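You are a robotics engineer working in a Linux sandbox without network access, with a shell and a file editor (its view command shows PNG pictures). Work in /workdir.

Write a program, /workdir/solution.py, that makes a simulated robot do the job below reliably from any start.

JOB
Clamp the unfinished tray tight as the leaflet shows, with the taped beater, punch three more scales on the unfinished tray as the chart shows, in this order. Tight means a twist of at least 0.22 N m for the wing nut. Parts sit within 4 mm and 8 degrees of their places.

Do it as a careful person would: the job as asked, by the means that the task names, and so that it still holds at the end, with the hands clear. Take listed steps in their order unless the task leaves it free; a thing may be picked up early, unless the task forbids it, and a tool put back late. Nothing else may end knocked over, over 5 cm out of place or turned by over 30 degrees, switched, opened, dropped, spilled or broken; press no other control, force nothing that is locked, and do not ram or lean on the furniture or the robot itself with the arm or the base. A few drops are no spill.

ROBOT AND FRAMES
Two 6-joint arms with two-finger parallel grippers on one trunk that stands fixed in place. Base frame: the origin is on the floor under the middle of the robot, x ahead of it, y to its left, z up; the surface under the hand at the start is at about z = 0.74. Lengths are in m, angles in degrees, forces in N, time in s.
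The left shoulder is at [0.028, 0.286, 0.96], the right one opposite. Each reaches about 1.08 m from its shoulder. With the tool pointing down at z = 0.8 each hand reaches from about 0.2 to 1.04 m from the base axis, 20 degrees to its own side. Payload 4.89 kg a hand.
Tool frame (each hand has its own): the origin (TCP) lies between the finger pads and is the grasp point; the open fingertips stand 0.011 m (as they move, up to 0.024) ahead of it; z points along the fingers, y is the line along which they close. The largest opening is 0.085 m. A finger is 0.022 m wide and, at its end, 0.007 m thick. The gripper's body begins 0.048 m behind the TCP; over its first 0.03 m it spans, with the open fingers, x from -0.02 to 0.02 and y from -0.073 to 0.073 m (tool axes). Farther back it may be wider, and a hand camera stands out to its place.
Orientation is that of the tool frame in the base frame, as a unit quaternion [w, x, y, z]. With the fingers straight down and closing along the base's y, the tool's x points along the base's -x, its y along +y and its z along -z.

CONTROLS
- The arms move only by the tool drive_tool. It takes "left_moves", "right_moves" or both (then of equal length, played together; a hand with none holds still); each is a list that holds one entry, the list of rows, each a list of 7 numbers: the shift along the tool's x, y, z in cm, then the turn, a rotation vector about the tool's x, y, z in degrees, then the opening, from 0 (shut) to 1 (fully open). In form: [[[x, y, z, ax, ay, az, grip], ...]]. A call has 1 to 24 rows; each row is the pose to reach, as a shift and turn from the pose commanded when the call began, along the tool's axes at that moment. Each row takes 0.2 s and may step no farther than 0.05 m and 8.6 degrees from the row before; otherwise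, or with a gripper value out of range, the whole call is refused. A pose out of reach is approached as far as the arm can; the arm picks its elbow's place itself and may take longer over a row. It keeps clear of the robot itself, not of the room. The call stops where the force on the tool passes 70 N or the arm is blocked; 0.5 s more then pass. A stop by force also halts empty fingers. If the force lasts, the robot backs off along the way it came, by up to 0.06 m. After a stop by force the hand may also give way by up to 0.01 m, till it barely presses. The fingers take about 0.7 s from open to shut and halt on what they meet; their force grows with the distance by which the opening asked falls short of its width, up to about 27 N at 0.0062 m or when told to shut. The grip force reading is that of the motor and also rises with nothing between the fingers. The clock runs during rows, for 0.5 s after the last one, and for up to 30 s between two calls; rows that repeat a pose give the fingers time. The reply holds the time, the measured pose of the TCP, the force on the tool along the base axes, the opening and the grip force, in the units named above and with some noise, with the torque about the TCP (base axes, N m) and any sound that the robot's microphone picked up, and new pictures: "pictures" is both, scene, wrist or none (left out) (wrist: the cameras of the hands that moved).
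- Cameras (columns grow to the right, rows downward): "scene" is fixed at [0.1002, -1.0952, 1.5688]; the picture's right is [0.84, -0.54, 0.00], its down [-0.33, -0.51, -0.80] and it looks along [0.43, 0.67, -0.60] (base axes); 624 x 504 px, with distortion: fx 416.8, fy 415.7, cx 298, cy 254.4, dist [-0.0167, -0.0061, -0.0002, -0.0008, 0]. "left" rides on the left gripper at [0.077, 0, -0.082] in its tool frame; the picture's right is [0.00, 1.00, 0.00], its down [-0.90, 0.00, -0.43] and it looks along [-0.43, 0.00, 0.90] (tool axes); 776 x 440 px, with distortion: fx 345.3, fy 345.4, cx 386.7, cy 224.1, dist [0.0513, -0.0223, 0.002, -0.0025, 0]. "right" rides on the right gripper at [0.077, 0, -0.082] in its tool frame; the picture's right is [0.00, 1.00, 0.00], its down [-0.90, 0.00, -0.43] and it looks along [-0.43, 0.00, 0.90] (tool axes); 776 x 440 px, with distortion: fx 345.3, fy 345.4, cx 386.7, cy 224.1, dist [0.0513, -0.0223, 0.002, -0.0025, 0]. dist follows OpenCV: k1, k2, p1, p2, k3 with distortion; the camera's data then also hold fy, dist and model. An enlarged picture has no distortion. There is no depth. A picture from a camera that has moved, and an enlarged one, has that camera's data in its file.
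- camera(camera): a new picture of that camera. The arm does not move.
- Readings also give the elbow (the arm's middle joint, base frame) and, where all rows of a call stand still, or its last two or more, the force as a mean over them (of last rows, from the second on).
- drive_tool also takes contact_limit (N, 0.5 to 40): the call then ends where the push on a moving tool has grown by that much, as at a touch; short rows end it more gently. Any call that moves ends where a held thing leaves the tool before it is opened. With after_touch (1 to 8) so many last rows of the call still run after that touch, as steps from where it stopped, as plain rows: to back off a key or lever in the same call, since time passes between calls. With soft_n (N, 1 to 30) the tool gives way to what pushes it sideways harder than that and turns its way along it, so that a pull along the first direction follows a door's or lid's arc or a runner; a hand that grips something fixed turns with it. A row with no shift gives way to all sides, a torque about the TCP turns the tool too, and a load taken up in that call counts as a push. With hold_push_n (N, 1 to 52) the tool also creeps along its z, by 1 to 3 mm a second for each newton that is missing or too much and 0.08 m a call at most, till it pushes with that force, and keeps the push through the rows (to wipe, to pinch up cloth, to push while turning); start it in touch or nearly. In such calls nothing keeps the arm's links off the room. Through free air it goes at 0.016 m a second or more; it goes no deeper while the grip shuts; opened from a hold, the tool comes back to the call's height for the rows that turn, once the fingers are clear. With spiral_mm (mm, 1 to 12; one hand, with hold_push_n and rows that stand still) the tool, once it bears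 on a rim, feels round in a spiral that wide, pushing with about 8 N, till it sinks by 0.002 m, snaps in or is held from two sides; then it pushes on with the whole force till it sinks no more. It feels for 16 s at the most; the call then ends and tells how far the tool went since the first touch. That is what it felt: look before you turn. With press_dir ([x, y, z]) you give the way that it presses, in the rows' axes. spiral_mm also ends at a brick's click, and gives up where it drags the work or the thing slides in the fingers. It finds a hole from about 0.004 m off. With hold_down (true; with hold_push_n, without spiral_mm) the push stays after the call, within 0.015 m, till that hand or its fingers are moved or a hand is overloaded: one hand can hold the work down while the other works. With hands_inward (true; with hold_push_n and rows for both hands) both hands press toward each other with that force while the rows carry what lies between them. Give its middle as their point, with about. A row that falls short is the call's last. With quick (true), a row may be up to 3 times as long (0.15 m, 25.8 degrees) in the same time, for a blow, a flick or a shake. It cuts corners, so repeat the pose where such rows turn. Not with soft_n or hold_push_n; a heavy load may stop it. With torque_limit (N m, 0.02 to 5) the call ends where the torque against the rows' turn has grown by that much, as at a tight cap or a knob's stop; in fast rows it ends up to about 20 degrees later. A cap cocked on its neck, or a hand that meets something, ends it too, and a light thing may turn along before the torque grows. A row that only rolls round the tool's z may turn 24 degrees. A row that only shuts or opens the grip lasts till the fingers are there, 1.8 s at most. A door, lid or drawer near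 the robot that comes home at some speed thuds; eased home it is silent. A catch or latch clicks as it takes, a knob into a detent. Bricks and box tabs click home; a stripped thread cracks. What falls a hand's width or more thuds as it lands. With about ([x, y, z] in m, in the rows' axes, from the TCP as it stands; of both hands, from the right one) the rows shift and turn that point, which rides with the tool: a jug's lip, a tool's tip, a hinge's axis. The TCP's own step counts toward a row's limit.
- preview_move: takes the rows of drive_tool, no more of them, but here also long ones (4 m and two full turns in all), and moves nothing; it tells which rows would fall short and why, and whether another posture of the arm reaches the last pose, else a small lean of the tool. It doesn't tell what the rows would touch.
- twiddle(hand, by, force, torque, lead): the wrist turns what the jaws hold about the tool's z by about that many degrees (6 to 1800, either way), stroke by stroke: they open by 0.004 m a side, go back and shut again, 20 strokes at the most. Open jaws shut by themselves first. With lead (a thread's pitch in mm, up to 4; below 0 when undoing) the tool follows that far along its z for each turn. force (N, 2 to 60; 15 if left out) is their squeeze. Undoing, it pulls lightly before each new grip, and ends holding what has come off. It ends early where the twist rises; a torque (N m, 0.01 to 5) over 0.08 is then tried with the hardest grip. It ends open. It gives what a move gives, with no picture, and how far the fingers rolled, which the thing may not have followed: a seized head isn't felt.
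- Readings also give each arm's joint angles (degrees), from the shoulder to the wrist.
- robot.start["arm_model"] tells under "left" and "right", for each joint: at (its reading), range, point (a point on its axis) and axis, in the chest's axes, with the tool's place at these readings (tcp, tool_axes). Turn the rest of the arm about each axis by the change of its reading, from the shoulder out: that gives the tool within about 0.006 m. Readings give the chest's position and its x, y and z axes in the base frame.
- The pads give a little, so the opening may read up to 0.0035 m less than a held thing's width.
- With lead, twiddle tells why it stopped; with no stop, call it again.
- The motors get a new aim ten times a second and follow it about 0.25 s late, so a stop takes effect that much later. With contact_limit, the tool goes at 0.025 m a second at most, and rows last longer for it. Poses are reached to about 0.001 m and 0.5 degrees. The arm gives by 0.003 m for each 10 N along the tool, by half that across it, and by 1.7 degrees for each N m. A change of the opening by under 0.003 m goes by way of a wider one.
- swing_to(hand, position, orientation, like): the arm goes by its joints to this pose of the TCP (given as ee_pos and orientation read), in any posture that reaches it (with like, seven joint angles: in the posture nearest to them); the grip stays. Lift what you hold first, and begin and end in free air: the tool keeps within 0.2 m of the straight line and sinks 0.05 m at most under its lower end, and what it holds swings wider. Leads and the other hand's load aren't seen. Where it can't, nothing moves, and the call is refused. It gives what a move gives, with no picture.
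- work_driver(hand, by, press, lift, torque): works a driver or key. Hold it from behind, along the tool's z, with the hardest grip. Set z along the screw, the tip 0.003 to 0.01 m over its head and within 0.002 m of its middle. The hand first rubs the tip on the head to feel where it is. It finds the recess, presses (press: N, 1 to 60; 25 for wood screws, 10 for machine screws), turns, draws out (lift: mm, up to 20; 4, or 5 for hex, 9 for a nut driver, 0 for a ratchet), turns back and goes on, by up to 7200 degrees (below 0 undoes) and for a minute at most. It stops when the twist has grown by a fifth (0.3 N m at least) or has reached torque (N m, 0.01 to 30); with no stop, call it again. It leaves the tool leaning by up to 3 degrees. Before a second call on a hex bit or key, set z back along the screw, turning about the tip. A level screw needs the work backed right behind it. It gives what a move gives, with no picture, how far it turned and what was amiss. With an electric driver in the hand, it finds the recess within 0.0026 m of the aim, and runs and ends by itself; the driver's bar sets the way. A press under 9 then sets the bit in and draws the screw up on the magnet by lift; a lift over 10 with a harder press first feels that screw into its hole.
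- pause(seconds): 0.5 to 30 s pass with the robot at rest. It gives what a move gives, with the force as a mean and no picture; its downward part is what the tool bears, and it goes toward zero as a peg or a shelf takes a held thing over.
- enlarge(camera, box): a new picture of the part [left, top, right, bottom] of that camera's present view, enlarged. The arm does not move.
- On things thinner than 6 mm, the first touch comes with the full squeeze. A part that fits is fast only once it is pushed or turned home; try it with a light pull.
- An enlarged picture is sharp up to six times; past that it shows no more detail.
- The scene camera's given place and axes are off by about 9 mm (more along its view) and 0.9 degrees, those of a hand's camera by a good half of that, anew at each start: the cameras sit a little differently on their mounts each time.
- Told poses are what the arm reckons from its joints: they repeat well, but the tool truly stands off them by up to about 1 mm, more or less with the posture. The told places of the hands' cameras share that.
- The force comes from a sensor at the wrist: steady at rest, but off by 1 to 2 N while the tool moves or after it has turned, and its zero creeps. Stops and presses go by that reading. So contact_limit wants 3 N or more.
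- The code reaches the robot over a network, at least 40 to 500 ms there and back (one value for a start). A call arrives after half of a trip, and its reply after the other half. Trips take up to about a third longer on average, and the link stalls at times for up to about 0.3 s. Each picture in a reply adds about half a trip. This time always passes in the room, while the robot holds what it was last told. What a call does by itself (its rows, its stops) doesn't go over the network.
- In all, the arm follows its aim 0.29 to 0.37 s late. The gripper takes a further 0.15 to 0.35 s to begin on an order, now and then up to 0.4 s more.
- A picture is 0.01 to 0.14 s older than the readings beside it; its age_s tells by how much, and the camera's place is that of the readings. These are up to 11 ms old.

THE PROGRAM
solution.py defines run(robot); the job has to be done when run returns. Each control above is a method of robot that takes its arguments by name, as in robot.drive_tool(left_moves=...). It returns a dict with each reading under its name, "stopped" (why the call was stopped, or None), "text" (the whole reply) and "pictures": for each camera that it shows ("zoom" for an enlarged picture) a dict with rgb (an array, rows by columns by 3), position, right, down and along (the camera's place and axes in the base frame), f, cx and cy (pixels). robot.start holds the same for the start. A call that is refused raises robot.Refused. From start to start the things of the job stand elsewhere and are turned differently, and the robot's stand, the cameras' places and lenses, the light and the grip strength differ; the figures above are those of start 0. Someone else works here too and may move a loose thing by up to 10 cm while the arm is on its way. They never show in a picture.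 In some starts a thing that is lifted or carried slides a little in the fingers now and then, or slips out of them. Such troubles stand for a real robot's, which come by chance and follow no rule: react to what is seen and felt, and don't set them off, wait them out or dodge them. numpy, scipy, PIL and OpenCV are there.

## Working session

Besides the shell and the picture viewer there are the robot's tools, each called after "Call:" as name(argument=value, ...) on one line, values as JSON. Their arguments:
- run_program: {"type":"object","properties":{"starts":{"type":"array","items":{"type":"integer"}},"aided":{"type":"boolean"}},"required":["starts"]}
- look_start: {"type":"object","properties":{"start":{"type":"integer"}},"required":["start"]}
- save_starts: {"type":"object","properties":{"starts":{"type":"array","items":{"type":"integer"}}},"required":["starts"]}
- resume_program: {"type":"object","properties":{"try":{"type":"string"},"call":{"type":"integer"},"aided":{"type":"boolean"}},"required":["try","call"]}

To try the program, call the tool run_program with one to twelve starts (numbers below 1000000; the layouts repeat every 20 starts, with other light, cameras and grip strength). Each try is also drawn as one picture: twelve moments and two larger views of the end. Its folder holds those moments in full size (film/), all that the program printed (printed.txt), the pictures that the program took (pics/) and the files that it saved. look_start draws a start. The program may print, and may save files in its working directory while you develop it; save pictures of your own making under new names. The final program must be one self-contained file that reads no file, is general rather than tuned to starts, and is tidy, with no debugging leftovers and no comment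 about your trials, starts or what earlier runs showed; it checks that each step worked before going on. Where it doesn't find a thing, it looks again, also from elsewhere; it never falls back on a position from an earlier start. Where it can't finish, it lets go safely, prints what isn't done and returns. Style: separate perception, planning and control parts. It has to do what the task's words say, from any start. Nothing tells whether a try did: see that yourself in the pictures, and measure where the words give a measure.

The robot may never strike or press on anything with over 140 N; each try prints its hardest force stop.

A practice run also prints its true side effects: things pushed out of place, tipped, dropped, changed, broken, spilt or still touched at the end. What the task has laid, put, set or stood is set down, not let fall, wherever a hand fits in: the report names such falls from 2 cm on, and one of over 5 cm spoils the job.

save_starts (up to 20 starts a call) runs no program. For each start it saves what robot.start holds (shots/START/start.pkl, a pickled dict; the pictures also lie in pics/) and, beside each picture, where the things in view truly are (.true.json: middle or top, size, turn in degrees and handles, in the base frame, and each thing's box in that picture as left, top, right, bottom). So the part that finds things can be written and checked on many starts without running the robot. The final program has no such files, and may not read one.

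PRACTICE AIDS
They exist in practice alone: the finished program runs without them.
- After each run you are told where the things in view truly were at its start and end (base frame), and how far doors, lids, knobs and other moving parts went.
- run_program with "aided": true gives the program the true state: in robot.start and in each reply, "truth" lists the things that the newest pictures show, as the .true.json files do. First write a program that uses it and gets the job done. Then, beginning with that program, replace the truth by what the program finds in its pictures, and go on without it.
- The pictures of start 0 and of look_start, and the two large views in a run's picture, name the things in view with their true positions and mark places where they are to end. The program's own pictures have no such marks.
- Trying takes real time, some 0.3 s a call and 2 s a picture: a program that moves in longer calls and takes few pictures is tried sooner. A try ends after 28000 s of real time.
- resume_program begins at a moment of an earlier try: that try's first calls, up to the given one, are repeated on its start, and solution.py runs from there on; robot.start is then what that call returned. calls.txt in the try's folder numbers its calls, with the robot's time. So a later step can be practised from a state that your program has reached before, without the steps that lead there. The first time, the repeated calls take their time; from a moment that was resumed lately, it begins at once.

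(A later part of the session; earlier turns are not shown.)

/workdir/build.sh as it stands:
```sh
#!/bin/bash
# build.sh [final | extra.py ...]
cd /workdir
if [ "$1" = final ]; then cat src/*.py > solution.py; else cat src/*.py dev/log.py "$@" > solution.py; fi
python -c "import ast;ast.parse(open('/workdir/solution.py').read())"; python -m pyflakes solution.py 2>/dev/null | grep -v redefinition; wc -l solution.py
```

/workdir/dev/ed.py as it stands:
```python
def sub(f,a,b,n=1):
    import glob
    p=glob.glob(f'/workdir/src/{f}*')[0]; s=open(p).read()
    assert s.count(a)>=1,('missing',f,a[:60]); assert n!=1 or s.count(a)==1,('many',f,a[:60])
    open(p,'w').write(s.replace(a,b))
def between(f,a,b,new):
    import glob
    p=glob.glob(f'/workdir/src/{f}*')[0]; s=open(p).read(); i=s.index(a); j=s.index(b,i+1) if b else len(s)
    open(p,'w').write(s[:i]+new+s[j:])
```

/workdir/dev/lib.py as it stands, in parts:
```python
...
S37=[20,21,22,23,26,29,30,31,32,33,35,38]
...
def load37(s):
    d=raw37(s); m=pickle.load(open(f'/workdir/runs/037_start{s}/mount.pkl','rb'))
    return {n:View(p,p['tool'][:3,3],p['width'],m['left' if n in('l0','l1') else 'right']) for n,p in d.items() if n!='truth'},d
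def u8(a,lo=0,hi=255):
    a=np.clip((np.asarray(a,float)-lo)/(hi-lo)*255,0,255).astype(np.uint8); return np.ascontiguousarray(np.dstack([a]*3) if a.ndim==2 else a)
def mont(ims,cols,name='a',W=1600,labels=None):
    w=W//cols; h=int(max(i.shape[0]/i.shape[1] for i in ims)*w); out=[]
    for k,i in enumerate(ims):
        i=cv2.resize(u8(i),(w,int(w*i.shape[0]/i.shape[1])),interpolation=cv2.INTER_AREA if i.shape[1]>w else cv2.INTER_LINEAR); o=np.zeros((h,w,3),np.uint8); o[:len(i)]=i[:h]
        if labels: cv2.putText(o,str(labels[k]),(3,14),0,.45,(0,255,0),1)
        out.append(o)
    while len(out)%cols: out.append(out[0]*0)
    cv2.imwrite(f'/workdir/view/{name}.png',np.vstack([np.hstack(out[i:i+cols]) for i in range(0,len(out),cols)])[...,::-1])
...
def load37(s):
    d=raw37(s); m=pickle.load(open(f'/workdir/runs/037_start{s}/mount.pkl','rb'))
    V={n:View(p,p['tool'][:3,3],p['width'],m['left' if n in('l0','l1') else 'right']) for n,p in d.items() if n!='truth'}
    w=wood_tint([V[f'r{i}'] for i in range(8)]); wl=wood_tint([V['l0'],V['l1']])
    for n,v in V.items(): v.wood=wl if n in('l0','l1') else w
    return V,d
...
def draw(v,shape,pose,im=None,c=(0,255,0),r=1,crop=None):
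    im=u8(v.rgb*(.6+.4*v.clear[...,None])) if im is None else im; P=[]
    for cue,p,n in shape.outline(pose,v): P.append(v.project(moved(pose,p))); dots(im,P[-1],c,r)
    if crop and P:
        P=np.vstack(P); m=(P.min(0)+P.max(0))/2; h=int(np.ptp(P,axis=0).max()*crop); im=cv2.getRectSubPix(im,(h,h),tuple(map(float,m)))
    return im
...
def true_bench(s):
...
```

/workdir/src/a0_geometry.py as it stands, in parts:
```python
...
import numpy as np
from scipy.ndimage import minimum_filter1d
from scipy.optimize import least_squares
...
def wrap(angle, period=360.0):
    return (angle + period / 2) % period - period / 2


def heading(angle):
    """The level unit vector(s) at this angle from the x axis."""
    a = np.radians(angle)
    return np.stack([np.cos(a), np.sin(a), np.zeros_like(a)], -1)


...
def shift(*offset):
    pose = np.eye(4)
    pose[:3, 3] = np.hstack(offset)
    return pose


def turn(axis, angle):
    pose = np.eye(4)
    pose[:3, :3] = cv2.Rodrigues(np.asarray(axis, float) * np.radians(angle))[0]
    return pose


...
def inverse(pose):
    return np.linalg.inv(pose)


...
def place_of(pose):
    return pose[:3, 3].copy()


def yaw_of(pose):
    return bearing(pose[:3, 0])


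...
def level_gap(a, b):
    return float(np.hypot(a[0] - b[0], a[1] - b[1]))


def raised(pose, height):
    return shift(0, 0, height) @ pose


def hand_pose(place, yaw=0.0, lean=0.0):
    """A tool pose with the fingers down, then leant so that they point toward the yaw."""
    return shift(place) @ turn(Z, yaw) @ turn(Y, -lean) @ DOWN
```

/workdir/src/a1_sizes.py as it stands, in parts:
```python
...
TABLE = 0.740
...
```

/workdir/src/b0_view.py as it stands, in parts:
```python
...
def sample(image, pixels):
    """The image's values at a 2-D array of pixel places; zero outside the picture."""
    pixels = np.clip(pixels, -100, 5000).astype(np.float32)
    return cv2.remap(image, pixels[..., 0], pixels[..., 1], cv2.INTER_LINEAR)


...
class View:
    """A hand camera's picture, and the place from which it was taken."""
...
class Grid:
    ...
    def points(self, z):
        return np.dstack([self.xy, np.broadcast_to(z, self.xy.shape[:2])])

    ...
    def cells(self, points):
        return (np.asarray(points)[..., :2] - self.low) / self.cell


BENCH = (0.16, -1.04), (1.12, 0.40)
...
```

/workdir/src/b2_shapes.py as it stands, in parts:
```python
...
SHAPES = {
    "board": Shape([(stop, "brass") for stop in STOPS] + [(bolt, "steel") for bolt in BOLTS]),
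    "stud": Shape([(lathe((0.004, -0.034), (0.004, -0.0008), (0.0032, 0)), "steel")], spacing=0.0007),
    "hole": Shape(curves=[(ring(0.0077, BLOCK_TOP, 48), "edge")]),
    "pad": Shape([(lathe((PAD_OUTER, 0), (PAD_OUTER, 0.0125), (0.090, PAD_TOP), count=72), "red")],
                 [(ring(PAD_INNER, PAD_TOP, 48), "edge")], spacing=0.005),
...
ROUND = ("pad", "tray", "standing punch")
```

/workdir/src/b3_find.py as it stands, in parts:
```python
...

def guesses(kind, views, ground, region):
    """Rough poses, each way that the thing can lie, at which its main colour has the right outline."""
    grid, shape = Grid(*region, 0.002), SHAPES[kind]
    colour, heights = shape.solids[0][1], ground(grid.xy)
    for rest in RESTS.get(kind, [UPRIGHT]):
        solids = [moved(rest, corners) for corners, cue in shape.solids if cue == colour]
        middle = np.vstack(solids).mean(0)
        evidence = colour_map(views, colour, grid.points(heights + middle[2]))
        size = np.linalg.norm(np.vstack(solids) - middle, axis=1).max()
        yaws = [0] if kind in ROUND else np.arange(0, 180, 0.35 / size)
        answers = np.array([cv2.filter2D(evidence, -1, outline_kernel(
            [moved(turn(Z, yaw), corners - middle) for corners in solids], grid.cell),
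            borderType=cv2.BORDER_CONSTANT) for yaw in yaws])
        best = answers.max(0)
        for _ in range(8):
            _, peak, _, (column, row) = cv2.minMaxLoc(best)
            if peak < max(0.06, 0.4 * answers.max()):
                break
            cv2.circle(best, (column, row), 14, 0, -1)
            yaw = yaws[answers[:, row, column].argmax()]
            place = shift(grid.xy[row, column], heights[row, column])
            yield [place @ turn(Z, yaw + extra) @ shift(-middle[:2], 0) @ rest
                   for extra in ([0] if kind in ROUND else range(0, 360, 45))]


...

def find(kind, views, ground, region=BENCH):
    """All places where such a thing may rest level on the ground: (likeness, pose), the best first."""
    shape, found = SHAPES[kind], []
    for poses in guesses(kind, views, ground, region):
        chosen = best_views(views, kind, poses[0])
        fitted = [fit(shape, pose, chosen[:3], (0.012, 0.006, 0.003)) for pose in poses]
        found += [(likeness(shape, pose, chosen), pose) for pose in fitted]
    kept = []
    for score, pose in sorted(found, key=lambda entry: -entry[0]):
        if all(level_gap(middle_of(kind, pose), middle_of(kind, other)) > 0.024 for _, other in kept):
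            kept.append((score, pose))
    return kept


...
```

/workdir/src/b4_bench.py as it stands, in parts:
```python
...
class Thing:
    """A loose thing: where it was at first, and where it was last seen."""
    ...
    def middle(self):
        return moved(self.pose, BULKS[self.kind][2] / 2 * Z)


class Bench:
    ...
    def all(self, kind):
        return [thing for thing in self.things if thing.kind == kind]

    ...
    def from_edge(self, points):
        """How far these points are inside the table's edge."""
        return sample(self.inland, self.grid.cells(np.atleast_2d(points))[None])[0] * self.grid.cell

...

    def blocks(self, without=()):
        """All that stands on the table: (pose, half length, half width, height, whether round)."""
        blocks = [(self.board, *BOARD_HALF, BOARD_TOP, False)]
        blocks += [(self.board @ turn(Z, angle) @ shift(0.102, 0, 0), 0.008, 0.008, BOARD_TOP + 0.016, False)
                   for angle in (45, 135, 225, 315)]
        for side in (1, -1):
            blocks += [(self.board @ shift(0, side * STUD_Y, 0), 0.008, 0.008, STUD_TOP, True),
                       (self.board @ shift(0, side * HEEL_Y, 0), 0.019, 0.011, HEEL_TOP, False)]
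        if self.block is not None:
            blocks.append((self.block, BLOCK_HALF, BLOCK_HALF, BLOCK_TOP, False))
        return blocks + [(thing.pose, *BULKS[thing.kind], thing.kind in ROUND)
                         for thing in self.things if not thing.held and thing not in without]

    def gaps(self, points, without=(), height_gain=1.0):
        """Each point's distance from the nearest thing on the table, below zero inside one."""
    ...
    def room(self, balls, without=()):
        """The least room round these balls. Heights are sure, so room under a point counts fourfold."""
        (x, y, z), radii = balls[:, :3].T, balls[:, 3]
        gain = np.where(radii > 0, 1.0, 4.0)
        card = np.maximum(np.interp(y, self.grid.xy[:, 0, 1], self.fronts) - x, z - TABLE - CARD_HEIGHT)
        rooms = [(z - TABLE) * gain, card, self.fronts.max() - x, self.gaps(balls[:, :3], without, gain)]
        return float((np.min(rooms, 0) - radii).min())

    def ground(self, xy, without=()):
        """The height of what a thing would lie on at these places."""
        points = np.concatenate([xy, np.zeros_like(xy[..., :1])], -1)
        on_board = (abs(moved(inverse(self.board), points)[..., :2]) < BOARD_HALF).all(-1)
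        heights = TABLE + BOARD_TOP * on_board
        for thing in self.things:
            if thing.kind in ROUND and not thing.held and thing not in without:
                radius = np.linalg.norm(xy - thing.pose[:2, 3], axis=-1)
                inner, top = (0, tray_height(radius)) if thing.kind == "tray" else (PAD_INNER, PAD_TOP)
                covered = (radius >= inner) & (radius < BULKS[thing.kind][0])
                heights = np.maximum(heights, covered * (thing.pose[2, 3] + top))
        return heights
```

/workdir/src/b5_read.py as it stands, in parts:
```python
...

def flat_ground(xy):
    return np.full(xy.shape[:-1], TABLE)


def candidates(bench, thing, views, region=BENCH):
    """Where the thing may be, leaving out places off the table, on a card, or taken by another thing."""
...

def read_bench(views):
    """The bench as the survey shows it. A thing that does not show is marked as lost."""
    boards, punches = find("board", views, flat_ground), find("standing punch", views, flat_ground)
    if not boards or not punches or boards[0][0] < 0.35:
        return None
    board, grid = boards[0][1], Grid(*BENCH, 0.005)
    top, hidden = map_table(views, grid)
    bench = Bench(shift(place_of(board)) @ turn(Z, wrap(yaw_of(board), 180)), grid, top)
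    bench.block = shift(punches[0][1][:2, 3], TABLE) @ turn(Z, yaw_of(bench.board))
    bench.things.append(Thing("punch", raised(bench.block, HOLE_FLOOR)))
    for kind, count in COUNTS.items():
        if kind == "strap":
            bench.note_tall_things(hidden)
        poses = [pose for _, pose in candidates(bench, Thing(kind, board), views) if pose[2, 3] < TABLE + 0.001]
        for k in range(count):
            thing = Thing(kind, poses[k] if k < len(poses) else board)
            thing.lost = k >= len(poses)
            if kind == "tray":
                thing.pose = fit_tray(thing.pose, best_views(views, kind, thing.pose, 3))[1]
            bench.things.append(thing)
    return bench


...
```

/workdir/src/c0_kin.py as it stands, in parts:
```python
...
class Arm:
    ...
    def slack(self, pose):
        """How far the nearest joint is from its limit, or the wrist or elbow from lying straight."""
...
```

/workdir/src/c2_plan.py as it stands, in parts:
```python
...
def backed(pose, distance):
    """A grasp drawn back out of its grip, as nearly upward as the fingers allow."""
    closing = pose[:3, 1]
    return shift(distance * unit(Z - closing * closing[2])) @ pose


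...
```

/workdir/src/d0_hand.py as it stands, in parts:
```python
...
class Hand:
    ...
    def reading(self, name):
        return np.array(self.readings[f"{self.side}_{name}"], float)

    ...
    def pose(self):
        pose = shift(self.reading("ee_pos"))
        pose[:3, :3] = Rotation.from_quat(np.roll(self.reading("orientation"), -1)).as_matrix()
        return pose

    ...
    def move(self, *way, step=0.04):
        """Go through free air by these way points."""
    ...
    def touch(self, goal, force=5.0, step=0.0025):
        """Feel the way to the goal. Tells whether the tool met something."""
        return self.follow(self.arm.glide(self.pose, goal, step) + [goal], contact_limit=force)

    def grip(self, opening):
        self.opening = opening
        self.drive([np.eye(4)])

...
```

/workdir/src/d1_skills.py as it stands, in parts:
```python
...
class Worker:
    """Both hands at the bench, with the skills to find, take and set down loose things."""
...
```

View /workdir/view/a.png

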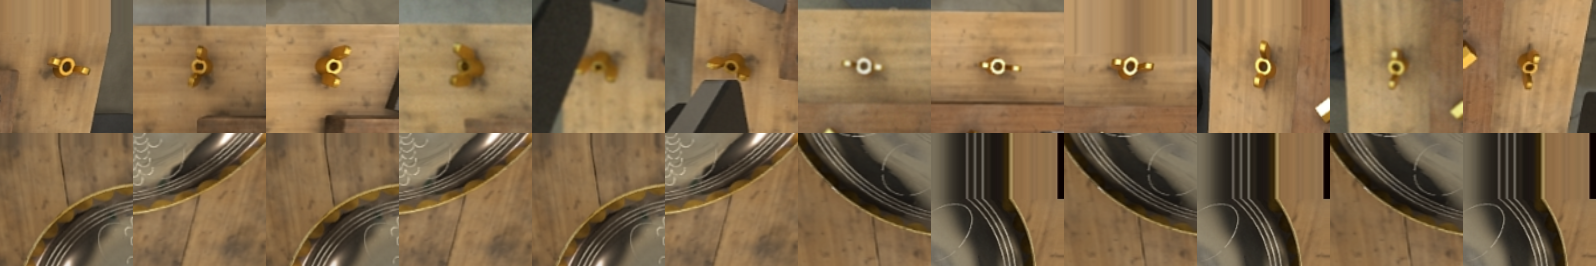

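```bash
cd /workdir/dev; python - <<'E'
from ed import *
sub('b3','def guesses(kind, views, ground, region):','def guesses(kind, views, region, ground, vacant):')
sub('b3','''        best = answers.max(0)
        for _ in range(8):
            _, peak, _, (column, row) = cv2.minMaxLoc(best)
            if peak < max(0.06, 0.4 * answers.max()):
''','''        best = answers.max(0)
        best[best > 0.06] *= vacant(grid.points(heights + middle[2])[best > 0.06])
        enough = max(0.061, 0.4 * best.max())
        for _ in range(8):
            _, peak, _, (column, row) = cv2.minMaxLoc(best)
            if peak < enough:
''')
sub('b3','def find(kind, views, ground, region=BENCH):','''def flat_ground(xy):
    return np.full(xy.shape[:-1], TABLE)


def find(kind, views, region=BENCH, ground=flat_ground, vacant=lambda points: True):''')
sub('b3','guesses(kind, views, ground, region):','guesses(kind, views, region, ground, vacant):')
between('b5','def flat_ground','def read_bench','''def candidates(bench, thing, views, region):
    """Where in this region a thing may lie: on the table, on the board, or on a round thing."""
    found = find(thing.kind, views, region, lambda xy: bench.ground(xy, (thing,)),
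                 lambda points: bench.vacant(points, (thing,)))
    return [entry for entry in found if entry[0] > 0.12]


''')
sub('b5','find("board", views, flat_ground), find("standing punch", views, flat_ground)','find("board", views), find("standing punch", views)')
sub('b5','''        poses = [pose for _, pose in candidates(bench, Thing(kind, board), views) if pose[2, 3] < TABLE + 0.001]
''','''        least = 0.15 if kind == "tray" else 0.3
        poses = [pose for score, pose in find(kind, views, vacant=bench.vacant) if score > least]
''')
sub('b4','''    def ground(self, xy, without=()):''','''    def vacant(self, points, without=()):
        """Which of these points are over the table and in no known thing."""
        flat = [thing for thing in self.things if thing.kind in ROUND or thing.lost]
        return ((points[:, 2] > self.ground(points[:, :2], without)) & (self.from_edge(points) > 0)
                & (self.gaps(points, (*flat, *without)) > 0) & (points[:, 0] < self.front(points[:, 1])))

    def ground(self, xy, without=()):''')
sub('b4','np.maximum(np.interp(y, self.grid.xy[:, 0, 1], self.fronts) - x,','np.maximum(self.front(y) - x,')
sub('b4','''    def blocks(self''','''    def front(self, y):
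        return np.interp(y, self.grid.xy[:, 0, 1], self.fronts)

    def blocks(self''')
sub('b4','''        return sample(self.inland, self.grid.cells(np.atleast_2d(points))[None])[0] * self.grid.cell''','''        return map_coordinates(self.inland.T, self.grid.cells(np.atleast_2d(points)).T, order=1) * self.grid.cell''')
sub('a0','import minimum_filter1d','import map_coordinates, minimum_filter1d')
E
cat > t9.py <<'E'
from lib import *
from multiprocessing import Pool
def job(s):
    V,d=load37(s); t0=time.process_time(); b=read_bench([V[n] for n in V if n[0] in 'rl']); tb,_=true_bench(s%20); o=f'{s} {time.process_time()-t0:.0f}s fr {(np.percentile(b.fronts,[0,50,100])-b.board[0,3]).round(2)}'
    for t in b.things:
        u=min(tb.all(t.kind),key=lambda u:level_gap(u.middle(),t.middle())); o+=f' {t.kind}{"LOST" if t.lost else ""} {1000*level_gap(u.middle(),t.middle()):.0f}/{wrap(yaw_of(u.pose)-yaw_of(t.pose),{"nut":180,"strap":180,"pad":.1}.get(t.kind,360)):.0f}'
    return o
if __name__=='__main__':
    with Pool(2) as P:
        for o in P.imap(job,[int(a) for a in sys.argv[1:]] or S37): print(o)
E
export OMP_NUM_THREADS=1 OPENBLAS_NUM_THREADS=1; time python t9.py 31 32; ../build.sh
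```

```text
31 20s fr [0.37 0.59 0.59] punch 2/-0 tray 1/-1 pad 1/-0 beater 1/-0 strap 2/0 strap 1/-1 nut 1/0 nut 0/1
32 20s fr [0.38 0.56 0.56] punch 0/0 tray 1/-0 pad 0/0 beater 0/0 strap 1/1 strap 1/0 nut 0/0 nut 1/-1
1720 solution.py
real	0m21.419s
user	0m39.944s
sys	0m1.381s
```

Call:
run_program(starts=[20,28], aided=true)

```text
start 20: the program ran to its end; ended at 413 s after 175 calls; force stops 1, the hardest at 84 N; side effects: none; picture: runs/038_start20/film.png
truly, at the start (base frame, m): ring pad middle [0.689, -0.206, 0.747], turned -168.0 degrees; unfinished tray middle [0.706, -0.603, 0.761], turned 170.0 degrees; clamp strap middle [0.312, -0.109, 0.746], turned 55.0 degrees; clamp strap middle [0.43, -0.456, 0.746], turned -36.0 degrees; wing nut middle [0.288, -0.004, 0.753], turned -156.0 degrees; wing nut middle [0.29, -0.404, 0.753], turned -140.0 degrees; taped beater middle [0.53, 0.135, 0.755], turned -3.0 degrees; orange punch middle [0.639, 0.03, 0.796], turned 0.0 degrees
truly, at the end (base frame, m): ring pad middle [0.455, -0.127, 0.777], turned -165.0 degrees; unfinished tray middle [0.511, -0.12, 0.809], turned -69.0 degrees; clamp strap middle [0.699, -0.081, 0.746], turned 45.0 degrees; clamp strap middle [0.428, -0.454, 0.746], turned -36.0 degrees; wing nut middle [0.288, -0.004, 0.753], turned -156.0 degrees; wing nut middle [0.29, -0.404, 0.753], turned -140.0 degrees; taped beater middle [0.53, 0.135, 0.755], turned -3.0 degrees; clamping leaflet middle [0.916, -0.116, 0.873], turned -90.0 degrees; orange punch middle [0.639, 0.03, 0.796], turned 0.0 degrees
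Trying again: the tray does not go down into its place.
Trying again: the tray does not go down into its place.
Trying again: there is no clear way for the right hand.
Trying again: the tray lies otherwise than planned for.
Trying again: the tray lies otherwise than planned for.
Trying again: the tray lies otherwise than planned for.
Trying again: the tray lies otherwise than planned for.
 413.4 EXC Traceback (most recent call last):
  File "solution.py", line 1717, in run
    try: (globals().get('experiment') or _run)(Spy(robot))
         ~~~~~~~~~~~~~~~~~~~~~~~~~~~~~~~~~~~~~^^^^^^^^^^^^
  File "solution.py", line 1657, in run
    step()
    ~~~~^^
  File "solution.py", line 1550, in lay_tray
    self.worker.persist(self.worker.bring, self.bench.one("tray"), [self.tray_seat], 0.002, 3)
    ~~~~~~~~~~~~~~~~~~~^^^^^^^^^^^^^^^^^^^^^^^^^^^^^^^^^^^^^^^^^^^^^^^^^^^^^^^^^^^^^^^^^^^^^^^
  File "solution.py", line 1510, in persist
    raise Trouble("it did not work in several tries")
<run_path>.Trouble: it did not work in several tries

 413.4 end calls 175 cpu 41

start 28: the program ran to its end; ended at 213 s after 90 calls; force stops 0; side effects: none; picture: runs/038_start28/film.png
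truly, at the start (base frame, m): ring pad middle [0.694, -0.155, 0.747], turned -172.0 degrees; unfinished tray middle [0.729, -0.612, 0.761], turned -92.0 degrees; clamp strap middle [0.304, -0.046, 0.746], turned -41.0 degrees; clamp strap middle [0.349, -0.402, 0.746], turned -36.0 degrees; wing nut middle [0.294, 0.052, 0.753], turned 45.0 degrees; wing nut middle [0.454, -0.404, 0.753], turned 147.0 degrees; taped beater middle [0.524, 0.15, 0.755], turned -8.0 degrees; orange punch middle [0.639, 0.03, 0.796], turned 0.0 degrees; clamping leaflet middle [0.914, -0.184, 0.873], turned -90.0 degrees
truly, at the end (base frame, m): ring pad middle [0.455, -0.13, 0.777], turned -172.0 degrees; unfinished tray middle [0.729, -0.612, 0.761], turned -92.0 degrees; clamp strap middle [0.7, -0.139, 0.746], turned 1.0 degrees; clamp strap middle [0.349, -0.402, 0.746], turned -36.0 degrees; wing nut middle [0.294, 0.052, 0.753], turned 45.0 degrees; wing nut middle [0.454, -0.404, 0.753], turned 147.0 degrees; taped beater middle [0.524, 0.15, 0.755], turned -8.0 degrees; clamping leaflet middle [0.914, -0.184, 0.873], turned -90.0 degrees; orange punch middle [0.639, 0.03, 0.796], turned 0.0 degrees
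Trying again: the tray lies otherwise than planned for.
Trying again: the tray lies otherwise than planned for.
Trying again: the tray lies otherwise than planned for.
Trying again: the tray lies otherwise than planned for.
Trying again: the tray lies otherwise than planned for.
Trying again: the tray lies otherwise than planned for.
Trying again: the tray lies otherwise than planned for.
Trying again: the tray lies otherwise than planned for.
 213.4 EXC Traceback (most recent call last):
  File "solution.py", line 1717, in run
    try: (globals().get('experiment') or _run)(Spy(robot))
         ~~~~~~~~~~~~~~~~~~~~~~~~~~~~~~~~~~~~~^^^^^^^^^^^^
  File "solution.py", line 1657, in run
    step()
    ~~~~^^
  File "solution.py", line 1550, in lay_tray
    self.worker.persist(self.worker.bring, self.bench.one("tray"), [self.tray_seat], 0.002, 3)
    ~~~~~~~~~~~~~~~~~~~^^^^^^^^^^^^^^^^^^^^^^^^^^^^^^^^^^^^^^^^^^^^^^^^^^^^^^^^^^^^^^^^^^^^^^^
  File "solution.py", line 1510, in persist
    raise Trouble("it did not work in several tries")
<run_path>.Trouble: it did not work in several tries

 213.4 end calls 90 cpu 34
```

```bash
cd /workdir; wc -l src/*.py | tail -15; cut -c1-200 runs/038_start20/log.txt | head -60; grep tray runs/038_start28/log.txt | cut -c1-150
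cat >> dev/lib.py <<'E'
def runviews(run,s):
    d=pickle.load(open(f'/workdir/runs/{run:03d}_start{s}/views.pkl','rb')); out={}
    for n,e in d.items():
        p=dict(e['pic']); p['rgb']=cv2.imdecode(p['rgb'],1); v=View(p,*e['args']); v.truth=e['truth']; v.things=e['things']; v.side=e['side']; v.extra=e.get('extra'); out[n]=v
    return out
def vtruth(v,kind,near=None):
    c=[t for t in v.truth if kind in t['name']]; near=place_of(v.tool) if near is None else near
    return min(c,key=lambda t:np.linalg.norm(t['centre']-near))
E
```

```text
  107 src/a0_geometry.py
   69 src/a1_sizes.py
  196 src/b0_view.py
  128 src/b1_fit.py
   62 src/b2_shapes.py
  127 src/b3_find.py
  130 src/b4_bench.py
   88 src/b5_read.py
   86 src/c0_kin.py
  213 src/c2_plan.py
  104 src/d0_hand.py
  202 src/d1_skills.py
  125 src/d2_clamp.py
   21 src/d9_job.py
 1658 total
  41.6 survey None punch(638.2,28.9,748.0 y-0.1 t0.0) tray(705.8,-603.4,740.0 y170.6 t0.0) pad(689.7,-206.1,740.0 y0.4 t0.0) beater(527.4,134.2,740.0 y-2.9 t0.0) strap(312.7,-108.7,740.0 y55.4 t0.0) s
  86.8 studs None (455.5,49.0,860.7 y-0.1 t0.0) (455.4,-309.0,860.7 y-0.1 t0.0) (455.5,-130.0,740.0 y-0.0 t0.0)
  92.3  confirm 35 pad 0.88 (690.0,-205.7,740.0 y-0.0 t0.0) err[1.  0.3 0. ] yaw168.0 tilt 0.0/0 
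  96.5   touch False left [-0.1  0.   0. ] F [-0.4 -0.4  0.2]
  98.6 take 38 pad (689.8,-271.7,763.6 y-179.9 t179.9) w 0.052 cost 0 
 103.5  load 41 pad slid [-0.4 -0.3  0. ] 0.0 err[ 0.6  0.7 -0.5] yaw168.0 tilt 0.2/0
 105.2    call 43 ['contact_limit'] stopped in row 13 (right hand): the force on the tool changed by as much as was asked; the commanded pose now  
 108.4   touch True left [-0.2  0.6  8.4] F [ 0.6  0.1 -0.2]
 111.4  confirm 46 pad 0.81 (455.6,-130.1,770.0 y-0.6 t0.0) err[ 0.6 -0.1  0. ] yaw167.4 tilt 0.0/0 
 111.4 put 46 (455.5,-130.0,770.0 y-0.0 t0.0) 
 117.1  confirm 48 strap 0.88 (312.3,-108.5,740.0 y54.5 t0.0) err[0.3 0.5 0. ] yaw-0.5 tilt 0.0/0 
 121.2   touch False left [ 0.3 -0.1 -0.9] F [ 0.4  0.  -0.4]
 122.7 take 51 strap (298.6,-128.2,765.7 y-125.7 t179.9) w 0.0239 cost 5 
 129.1  load 54 strap slid [-0.  0.  0.] 0.0 err[1.  0.8 0.2] yaw-0.3 tilt 0.3/0
 130.8    call 56 ['contact_limit'] stopped in row 7 (right hand): the force on the tool changed by as much as was asked; the commanded pose now l 
 132.8   touch True left [-0.4 -0.1  8. ] F [1.  0.2 0. ]
 135.8  confirm 59 strap 0.88 (700.1,-80.3,740.0 y45.1 t0.0) err[1.1 0.7 0. ] yaw0.1 tilt 0.0/0 
 135.8 put 59 (700.0,-80.0,740.0 y45.0 t0.0) 
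 144.2  confirm 63 tray 0.75 (705.7,-603.8,740.0 y170.7 t0.0) err[-0.3 -0.8  0. ] yaw0.7 tilt 0.0/0 
 148.7   touch False left [ 0.3 -0.4  0.3] F [-0.1 -0.5  0.2]
 150.1 take 66 tray (577.2,-680.3,776.0 y120.7 t129.2) w 0.0029 cost 0 
 160.0  load 70 tray slid [ 1.7 -0.8  1.6] 18.2 err[-72.1 -45.2  59.7] yaw48.9 tilt 4.0/24
 163.2    call 72 ['contact_limit'] stopped in row 3 (right hand): the force on the tool changed by as much as was asked; the commanded pose now l 
 164.5   touch True left [ 0.1 -1.  87.3] F [ 1.5 -3.2 -1.4]
 173.3    call 74 ['contact_limit'] stopped in row 4 (right hand): the force on the tool changed by as much as was asked; the commanded pose now l 
 174.8   touch True left [ 0.  -0.4 54.5] F [ 0.4  0.5 -2.9]
 174.8    call 75 ['hold_push_n', 'spiral_mm', 'press_dir'] stopped in row 2 (right hand): it sank and bears again, or is held from two sides; the commanded pose is now t 
 182.8 put 75 (455.5,-130.0,784.0 y-90.0 t0.0) !the tray does not go down into its place
 182.8    call 76 [] stopped in row 21 (right hand): the held thing left the tool; the commanded pose is now the measured one 
 209.6 search 88 tray (510.7,-559.2,743.4 y-132.4 t1.4) err[-0.  -0.6  1.4] yaw0.6 tilt 1.4/1 
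 217.3  confirm 91 tray 0.76 (511.0,-558.4,743.4 y-132.5 t1.4) err[0.3 0.2 1.4] yaw0.5 tilt 1.4/1 
 221.6   touch False left [-0.4  0.  -0.4] F [0.  0.3 0.4]
 223.1 take 94 tray (568.5,-420.7,780.7 y157.9 t130.2) w 0.0036 cost 0 
 231.4  load 98 tray slid [ 4.8  2.6 -1.6] 3.9 err[-3.8  3.2  1.1] yaw-1.5 tilt 3.2/2
 238.7    call 101 ['contact_limit'] stopped in row 14 (right hand): the force on the tool changed by as much as was asked; the commanded pose now  
 242.0   touch True left [ 0.6  0.6 10.4] F [ 0.2 -0.3 -2.5]
 245.2  confirm 104 tray 0.69 (459.7,-130.7,784.0 y-88.8 t0.0) err[ 0.7 -0.7  0. ] yaw0.2 tilt 0.0/0 
 245.2 put 104 (455.5,-130.0,784.0 y-90.0 t0.0) 
 250.2  confirm 107 tray 0.67 (460.5,-130.3,784.0 y-88.8 t0.0) err[ 1.5 -0.3  0. ] yaw0.2 tilt 0.0/0 
 254.5   touch False left [0.3 0.1 0.4] F [0.1 0.4 0.4]
 256.2 take 110 tray (329.4,-57.8,819.3 y-118.9 t129.2) w 0.0029 cost 0 
 259.4  load 113 tray slid [ 1.2 -1.5  2. ] 17.6 err[-8.8 -0.8 65. ] yaw19.6 tilt 3.0/18
 262.3    call 115 ['contact_limit'] stopped in row 6 (right hand): the force on the tool changed by as much as was asked; the commanded pose now l 
 264.1   touch True left [-1.1  1.4 84.9] F [-0.9  1.2 -2.3]
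 272.8    call 117 ['contact_limit'] stopped in row 8 (right hand): the force on the tool changed by as much as was asked; the commanded pose now l 
 275.1   touch True left [-1.3  0.8 35.1] F [-2.5  2.3 -1.4]
 293.6 put 118 (455.5,-130.0,784.0 y-90.0 t0.0) !the tray does not go down into its place
 293.6    call 119 [] stopped in row 10 (right hand): the force on the tool passed its limit at 84 N (the readings are from after th 
 296.3 take 119 tray (359.8,-58.6,943.0 y-143.4 t125.7) w 0.0075 cost 0 !there is no clear way for the right hand
 303.9    call 122 ['contact_limit'] stopped in row 16 (right hand): the force on the tool changed by as much as was asked; the commanded pose now  
 307.7   touch True left [ 0.2 -0.4 32.9] F [-0.2 -0.1  0.4]
 386.6 search 161 tray (512.5,-120.5,789.5 y-69.0 t3.1) err[ 0.4 -0.5  1.5] yaw-0.0 tilt 3.1/3 
 391.4  confirm 163 tray 0.50 (520.5,-121.2,789.5 y-60.4 t3.1) err[ 8.4 -1.1  1.5] yaw8.6 tilt 3.1/3 
 391.4 take 163 tray (638.4,-264.5,866.9 y-138.7 t131.1) w 0.0304 cost 0 !the tray lies otherwise than planned for
 399.5  confirm 167 tray 0.48 (512.5,-116.0,789.5 y-64.7 t3.1) err[0.3 4.  1.5] yaw4.3 tilt 3.1/3 
 399.5 take 167 tray (372.9,5.9,851.9 y-130.3 t126.7) w 0.0304 cost 0 !the tray lies otherwise than planned for
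 407.3  confirm 171 tray 0.47 (517.4,-121.2,789.5 y-71.7 t3.1) err[ 5.3 -1.2  1.5] yaw-2.7 tilt 3.1/3 
 407.3 take 171 tray (647.4,-249.7,866.9 y-134.6 t131.5) w 0.0304 cost 0 !the tray lies otherwise than planned for
 411.3  confirm 174 tray 0.50 (520.6,-121.3,789.5 y-59.9 t3.1) err[ 8.4 -1.3  1.5] yaw9.1 tilt 3.1/3 
 411.3 take 174 tray (635.6,-270.1,866.0 y-141.4 t130.7) w 0.0304 cost 0 !the tray lies otherwise than planned for
  48.0 survey None punch(641.4,30.1,748.0 y-0.0 t0.0) tray(729.4,-612.6,740.0 y-92.1 t0.0) pad(694.7,-155.5,740.0 y0.2 t0.0) beater(524.1,150.6,740.0 
 158.8  confirm 61 tray 0.50 (727.2,-615.1,740.0 y-96.6 t0.0) err[-1.8 -3.1  0. ] yaw-4.6 tilt 0.0/0 
 158.8 take 61 tray (564.7,-509.9,809.9 y-122.4 t128.8) w 0.0296 cost 0 !the tray lies otherwise than planned for
 166.1  confirm 65 tray 0.75 (730.2,-613.6,740.0 y-92.0 t0.0) err[ 1.2 -1.6  0. ] yaw-0.0 tilt 0.0/0 
 166.1 take 65 tray (682.8,-427.9,809.3 y-166.4 t129.0) w 0.0296 cost 0 !the tray lies otherwise than planned for
 173.6  confirm 69 tray 0.49 (726.6,-615.1,740.0 y-96.5 t0.0) err[-2.4 -3.1  0. ] yaw-4.5 tilt 0.0/0 
 173.6 take 69 tray (566.8,-512.0,809.2 y-121.8 t129.0) w 0.0296 cost 0 !the tray lies otherwise than planned for
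 181.0  confirm 73 tray 0.75 (730.3,-613.7,740.0 y-92.0 t0.0) err[ 1.3 -1.7  0. ] yaw0.0 tilt 0.0/0 
 181.0 take 73 tray (682.1,-428.2,809.6 y-166.5 t129.2) w 0.0296 cost 0 !the tray lies otherwise than planned for
 188.5  confirm 77 tray 0.51 (727.1,-614.2,740.0 y-96.9 t0.0) err[-1.9 -2.2  0. ] yaw-4.9 tilt 0.0/0 
 188.5 take 77 tray (566.4,-512.3,809.8 y-121.6 t129.0) w 0.0296 cost 0 !the tray lies otherwise than planned for
 196.0  confirm 81 tray 0.72 (730.5,-614.0,740.0 y-91.9 t0.0) err[ 1.5 -2.   0. ] yaw0.1 tilt 0.0/0 
 196.0 take 81 tray (683.7,-427.0,809.9 y-167.1 t128.9) w 0.0296 cost 0 !the tray lies otherwise than planned for
 203.4  confirm 85 tray 0.50 (726.8,-614.9,740.0 y-96.6 t0.0) err[-2.2 -2.9  0. ] yaw-4.6 tilt 0.0/0 
 203.4 take 85 tray (566.7,-512.1,809.7 y-121.7 t128.9) w 0.0296 cost 0 !the tray lies otherwise than planned for
 210.8  confirm 89 tray 0.73 (730.1,-613.4,740.0 y-92.0 t0.0) err[ 1.1 -1.4  0. ] yaw0.0 tilt 0.0/0 
 210.8 take 89 tray (682.9,-427.7,810.1 y-166.8 t129.0) w 0.0296 cost 0 !the tray lies otherwise than planned for
  File "solution.py", line 1550, in lay_tray
    self.worker.persist(self.worker.bring, self.bench.one("tray"), [self.tray_seat], 0.002, 3)
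```

```bash
cd /workdir/dev; sed -n '64,72p;108,115p' ../runs/038_start20/calls.txt | cut -c1-200; cat > t7.py <<'E'
from lib import *
V=runviews(38,20); W=runviews(38,28); ims=[]
for v in [V[n] for n in(63,70,98,104,113,163)]+[W[61],W[65],W[69]]:
    t=vtruth(v,'tray'); ims.append(draw(v,SHAPES['tray'],[p for k,p in v.things if k=='tray'][0]))
mont(ims,3)
E
python t7.py
```

```text
64 146.2 s drive_tool
65 148.7 s drive_tool
66 150.1 s drive_tool
67 155.4 s drive_tool
68 158.9 s drive_tool
69 160.0 s drive_tool
70 160.1 s enlarge
71 163.2 s drive_tool
72 164.5 s drive_tool
108 252.0 s drive_tool
109 254.5 s drive_tool
110 256.2 s drive_tool
111 258.4 s drive_tool
112 259.4 s drive_tool
113 259.6 s enlarge
114 262.3 s drive_tool
115 264.1 s drive_tool
```

View /workdir/view/a.png

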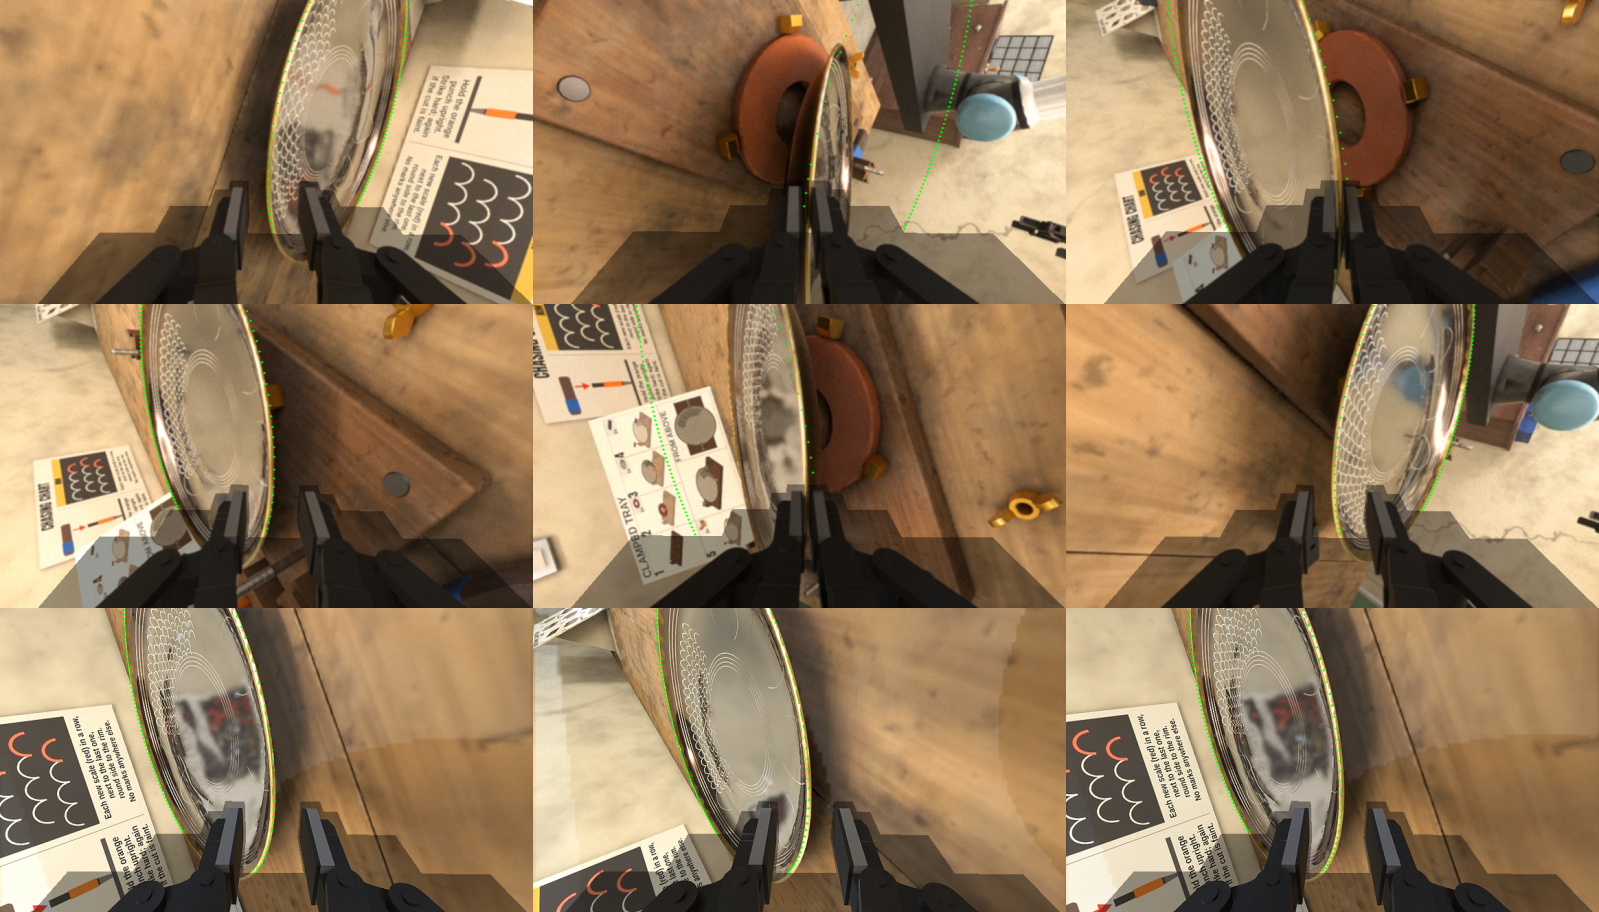

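```bash
cd /workdir/dev; cat > t7.py <<'E'
from lib import *
V=runviews(38,20)
print([V[n].opening for n in(70,98,113)])
mont([u8((V[n].rgb[220:440,270:510]/255)**.55*255) for n in(70,98,113)],3)
E
python t7.py
```

```text
[0.0065, 0.0036, 0.0044]
```

View /workdir/view/a.png

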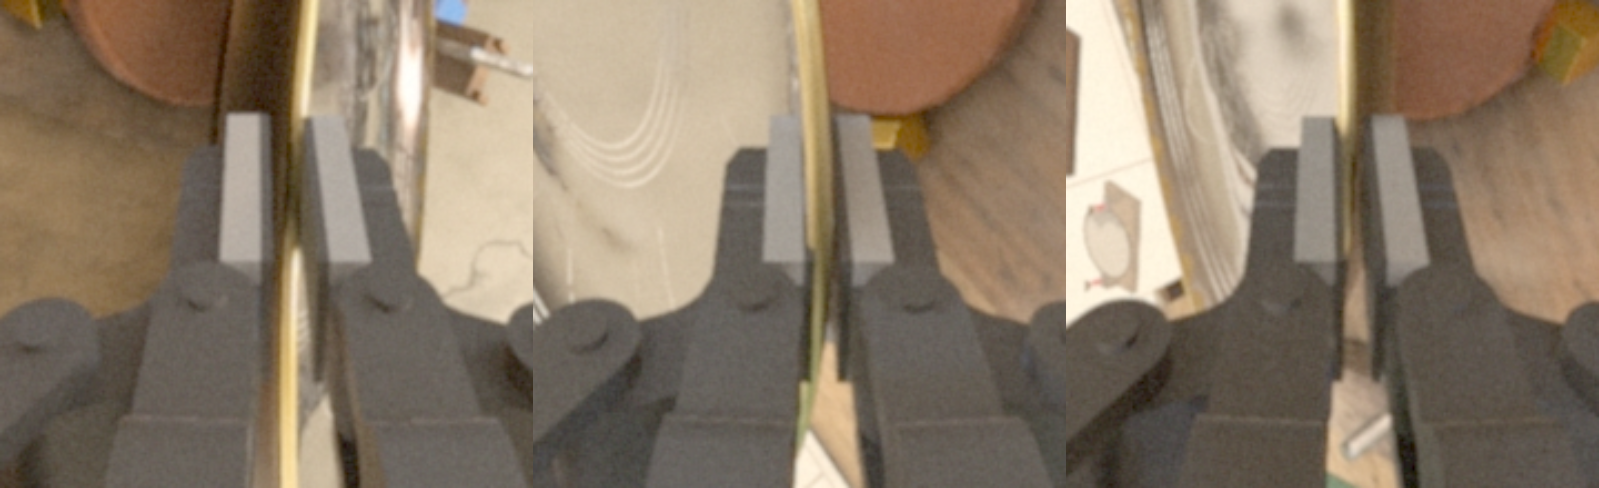

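```bash
cd /workdir; cat > dev/x1.py <<'E'
def experiment(robot):
    w=Worker(robot); h=w.right
    def tr():
        for cam in('right','scene'):
            for t in robot.camera(camera=cam)['truth']:
                if 'tray' in t['name']: return shift(t['centre'][:2],t['centre'][2]-.021)@turn(Z,t['yaw']),t['tilt']
    h.move(hand_pose([.55,-.6,1.05])); out=[]
    for d in(0,.007,.014,0,.007,.014):
        h.opening=.03 if d==0 else .018
        def G(P): return hand_pose(place_of(P)+.15*heading(az)+.0355*Z,az+180,51+d*500)@turn(Z,roll)@shift(0,0,d)
        try:
            P,t=tr()
            if t>3: break
            az,roll=max(itertools.product((-150,-120,-90,-60),(90,-90)),key=lambda a:min(30,h.arm.slack(hand_pose(place_of(P)+.15*heading(a[0])+.0355*Z,a[0]+180,51)@turn(Z,a[1]))))
            h.move(raised(backed(G(P),.06),.08),backed(G(P),.06)); P,t=tr(); h.move(backed(G(P),.05)); st=h.touch(G(P),8,.004); h.grip(0); w0=h.width
            P,t=tr(); hold=inverse(h.pose)@P; A=h.pose; s=f'd{d*1000:.0f} {"T" if st else ""} F{h.reading("grip_force"):.0f} w{w0*1000:.1f} t{t}'
            for M in(raised(A,.12),raised(P@turn(Z,20)@shift(.03,0,0)@inverse(hold),.15),raised(A,.12)):
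                h.move(M,step=.03); Q,t=tr(); s+=f' | {(1000*(inverse(h.pose)@Q-hold)[:3,3]).round().astype(int)} t{t} w{h.width*1000:.1f}'
            h.move(raised(A,.004),step=.015); h.grip(.02); h.move(backed(A,.06),raised(backed(A,.06),.08))
        except Trouble as e:
            s+=' !'+str(h.readings['stopped'])[30:60]; h.grip(.03); h.move(raised(h.pose,.1))
        print(s)
E
./build.sh dev/x1.py
```

```text
1742 solution.py
```

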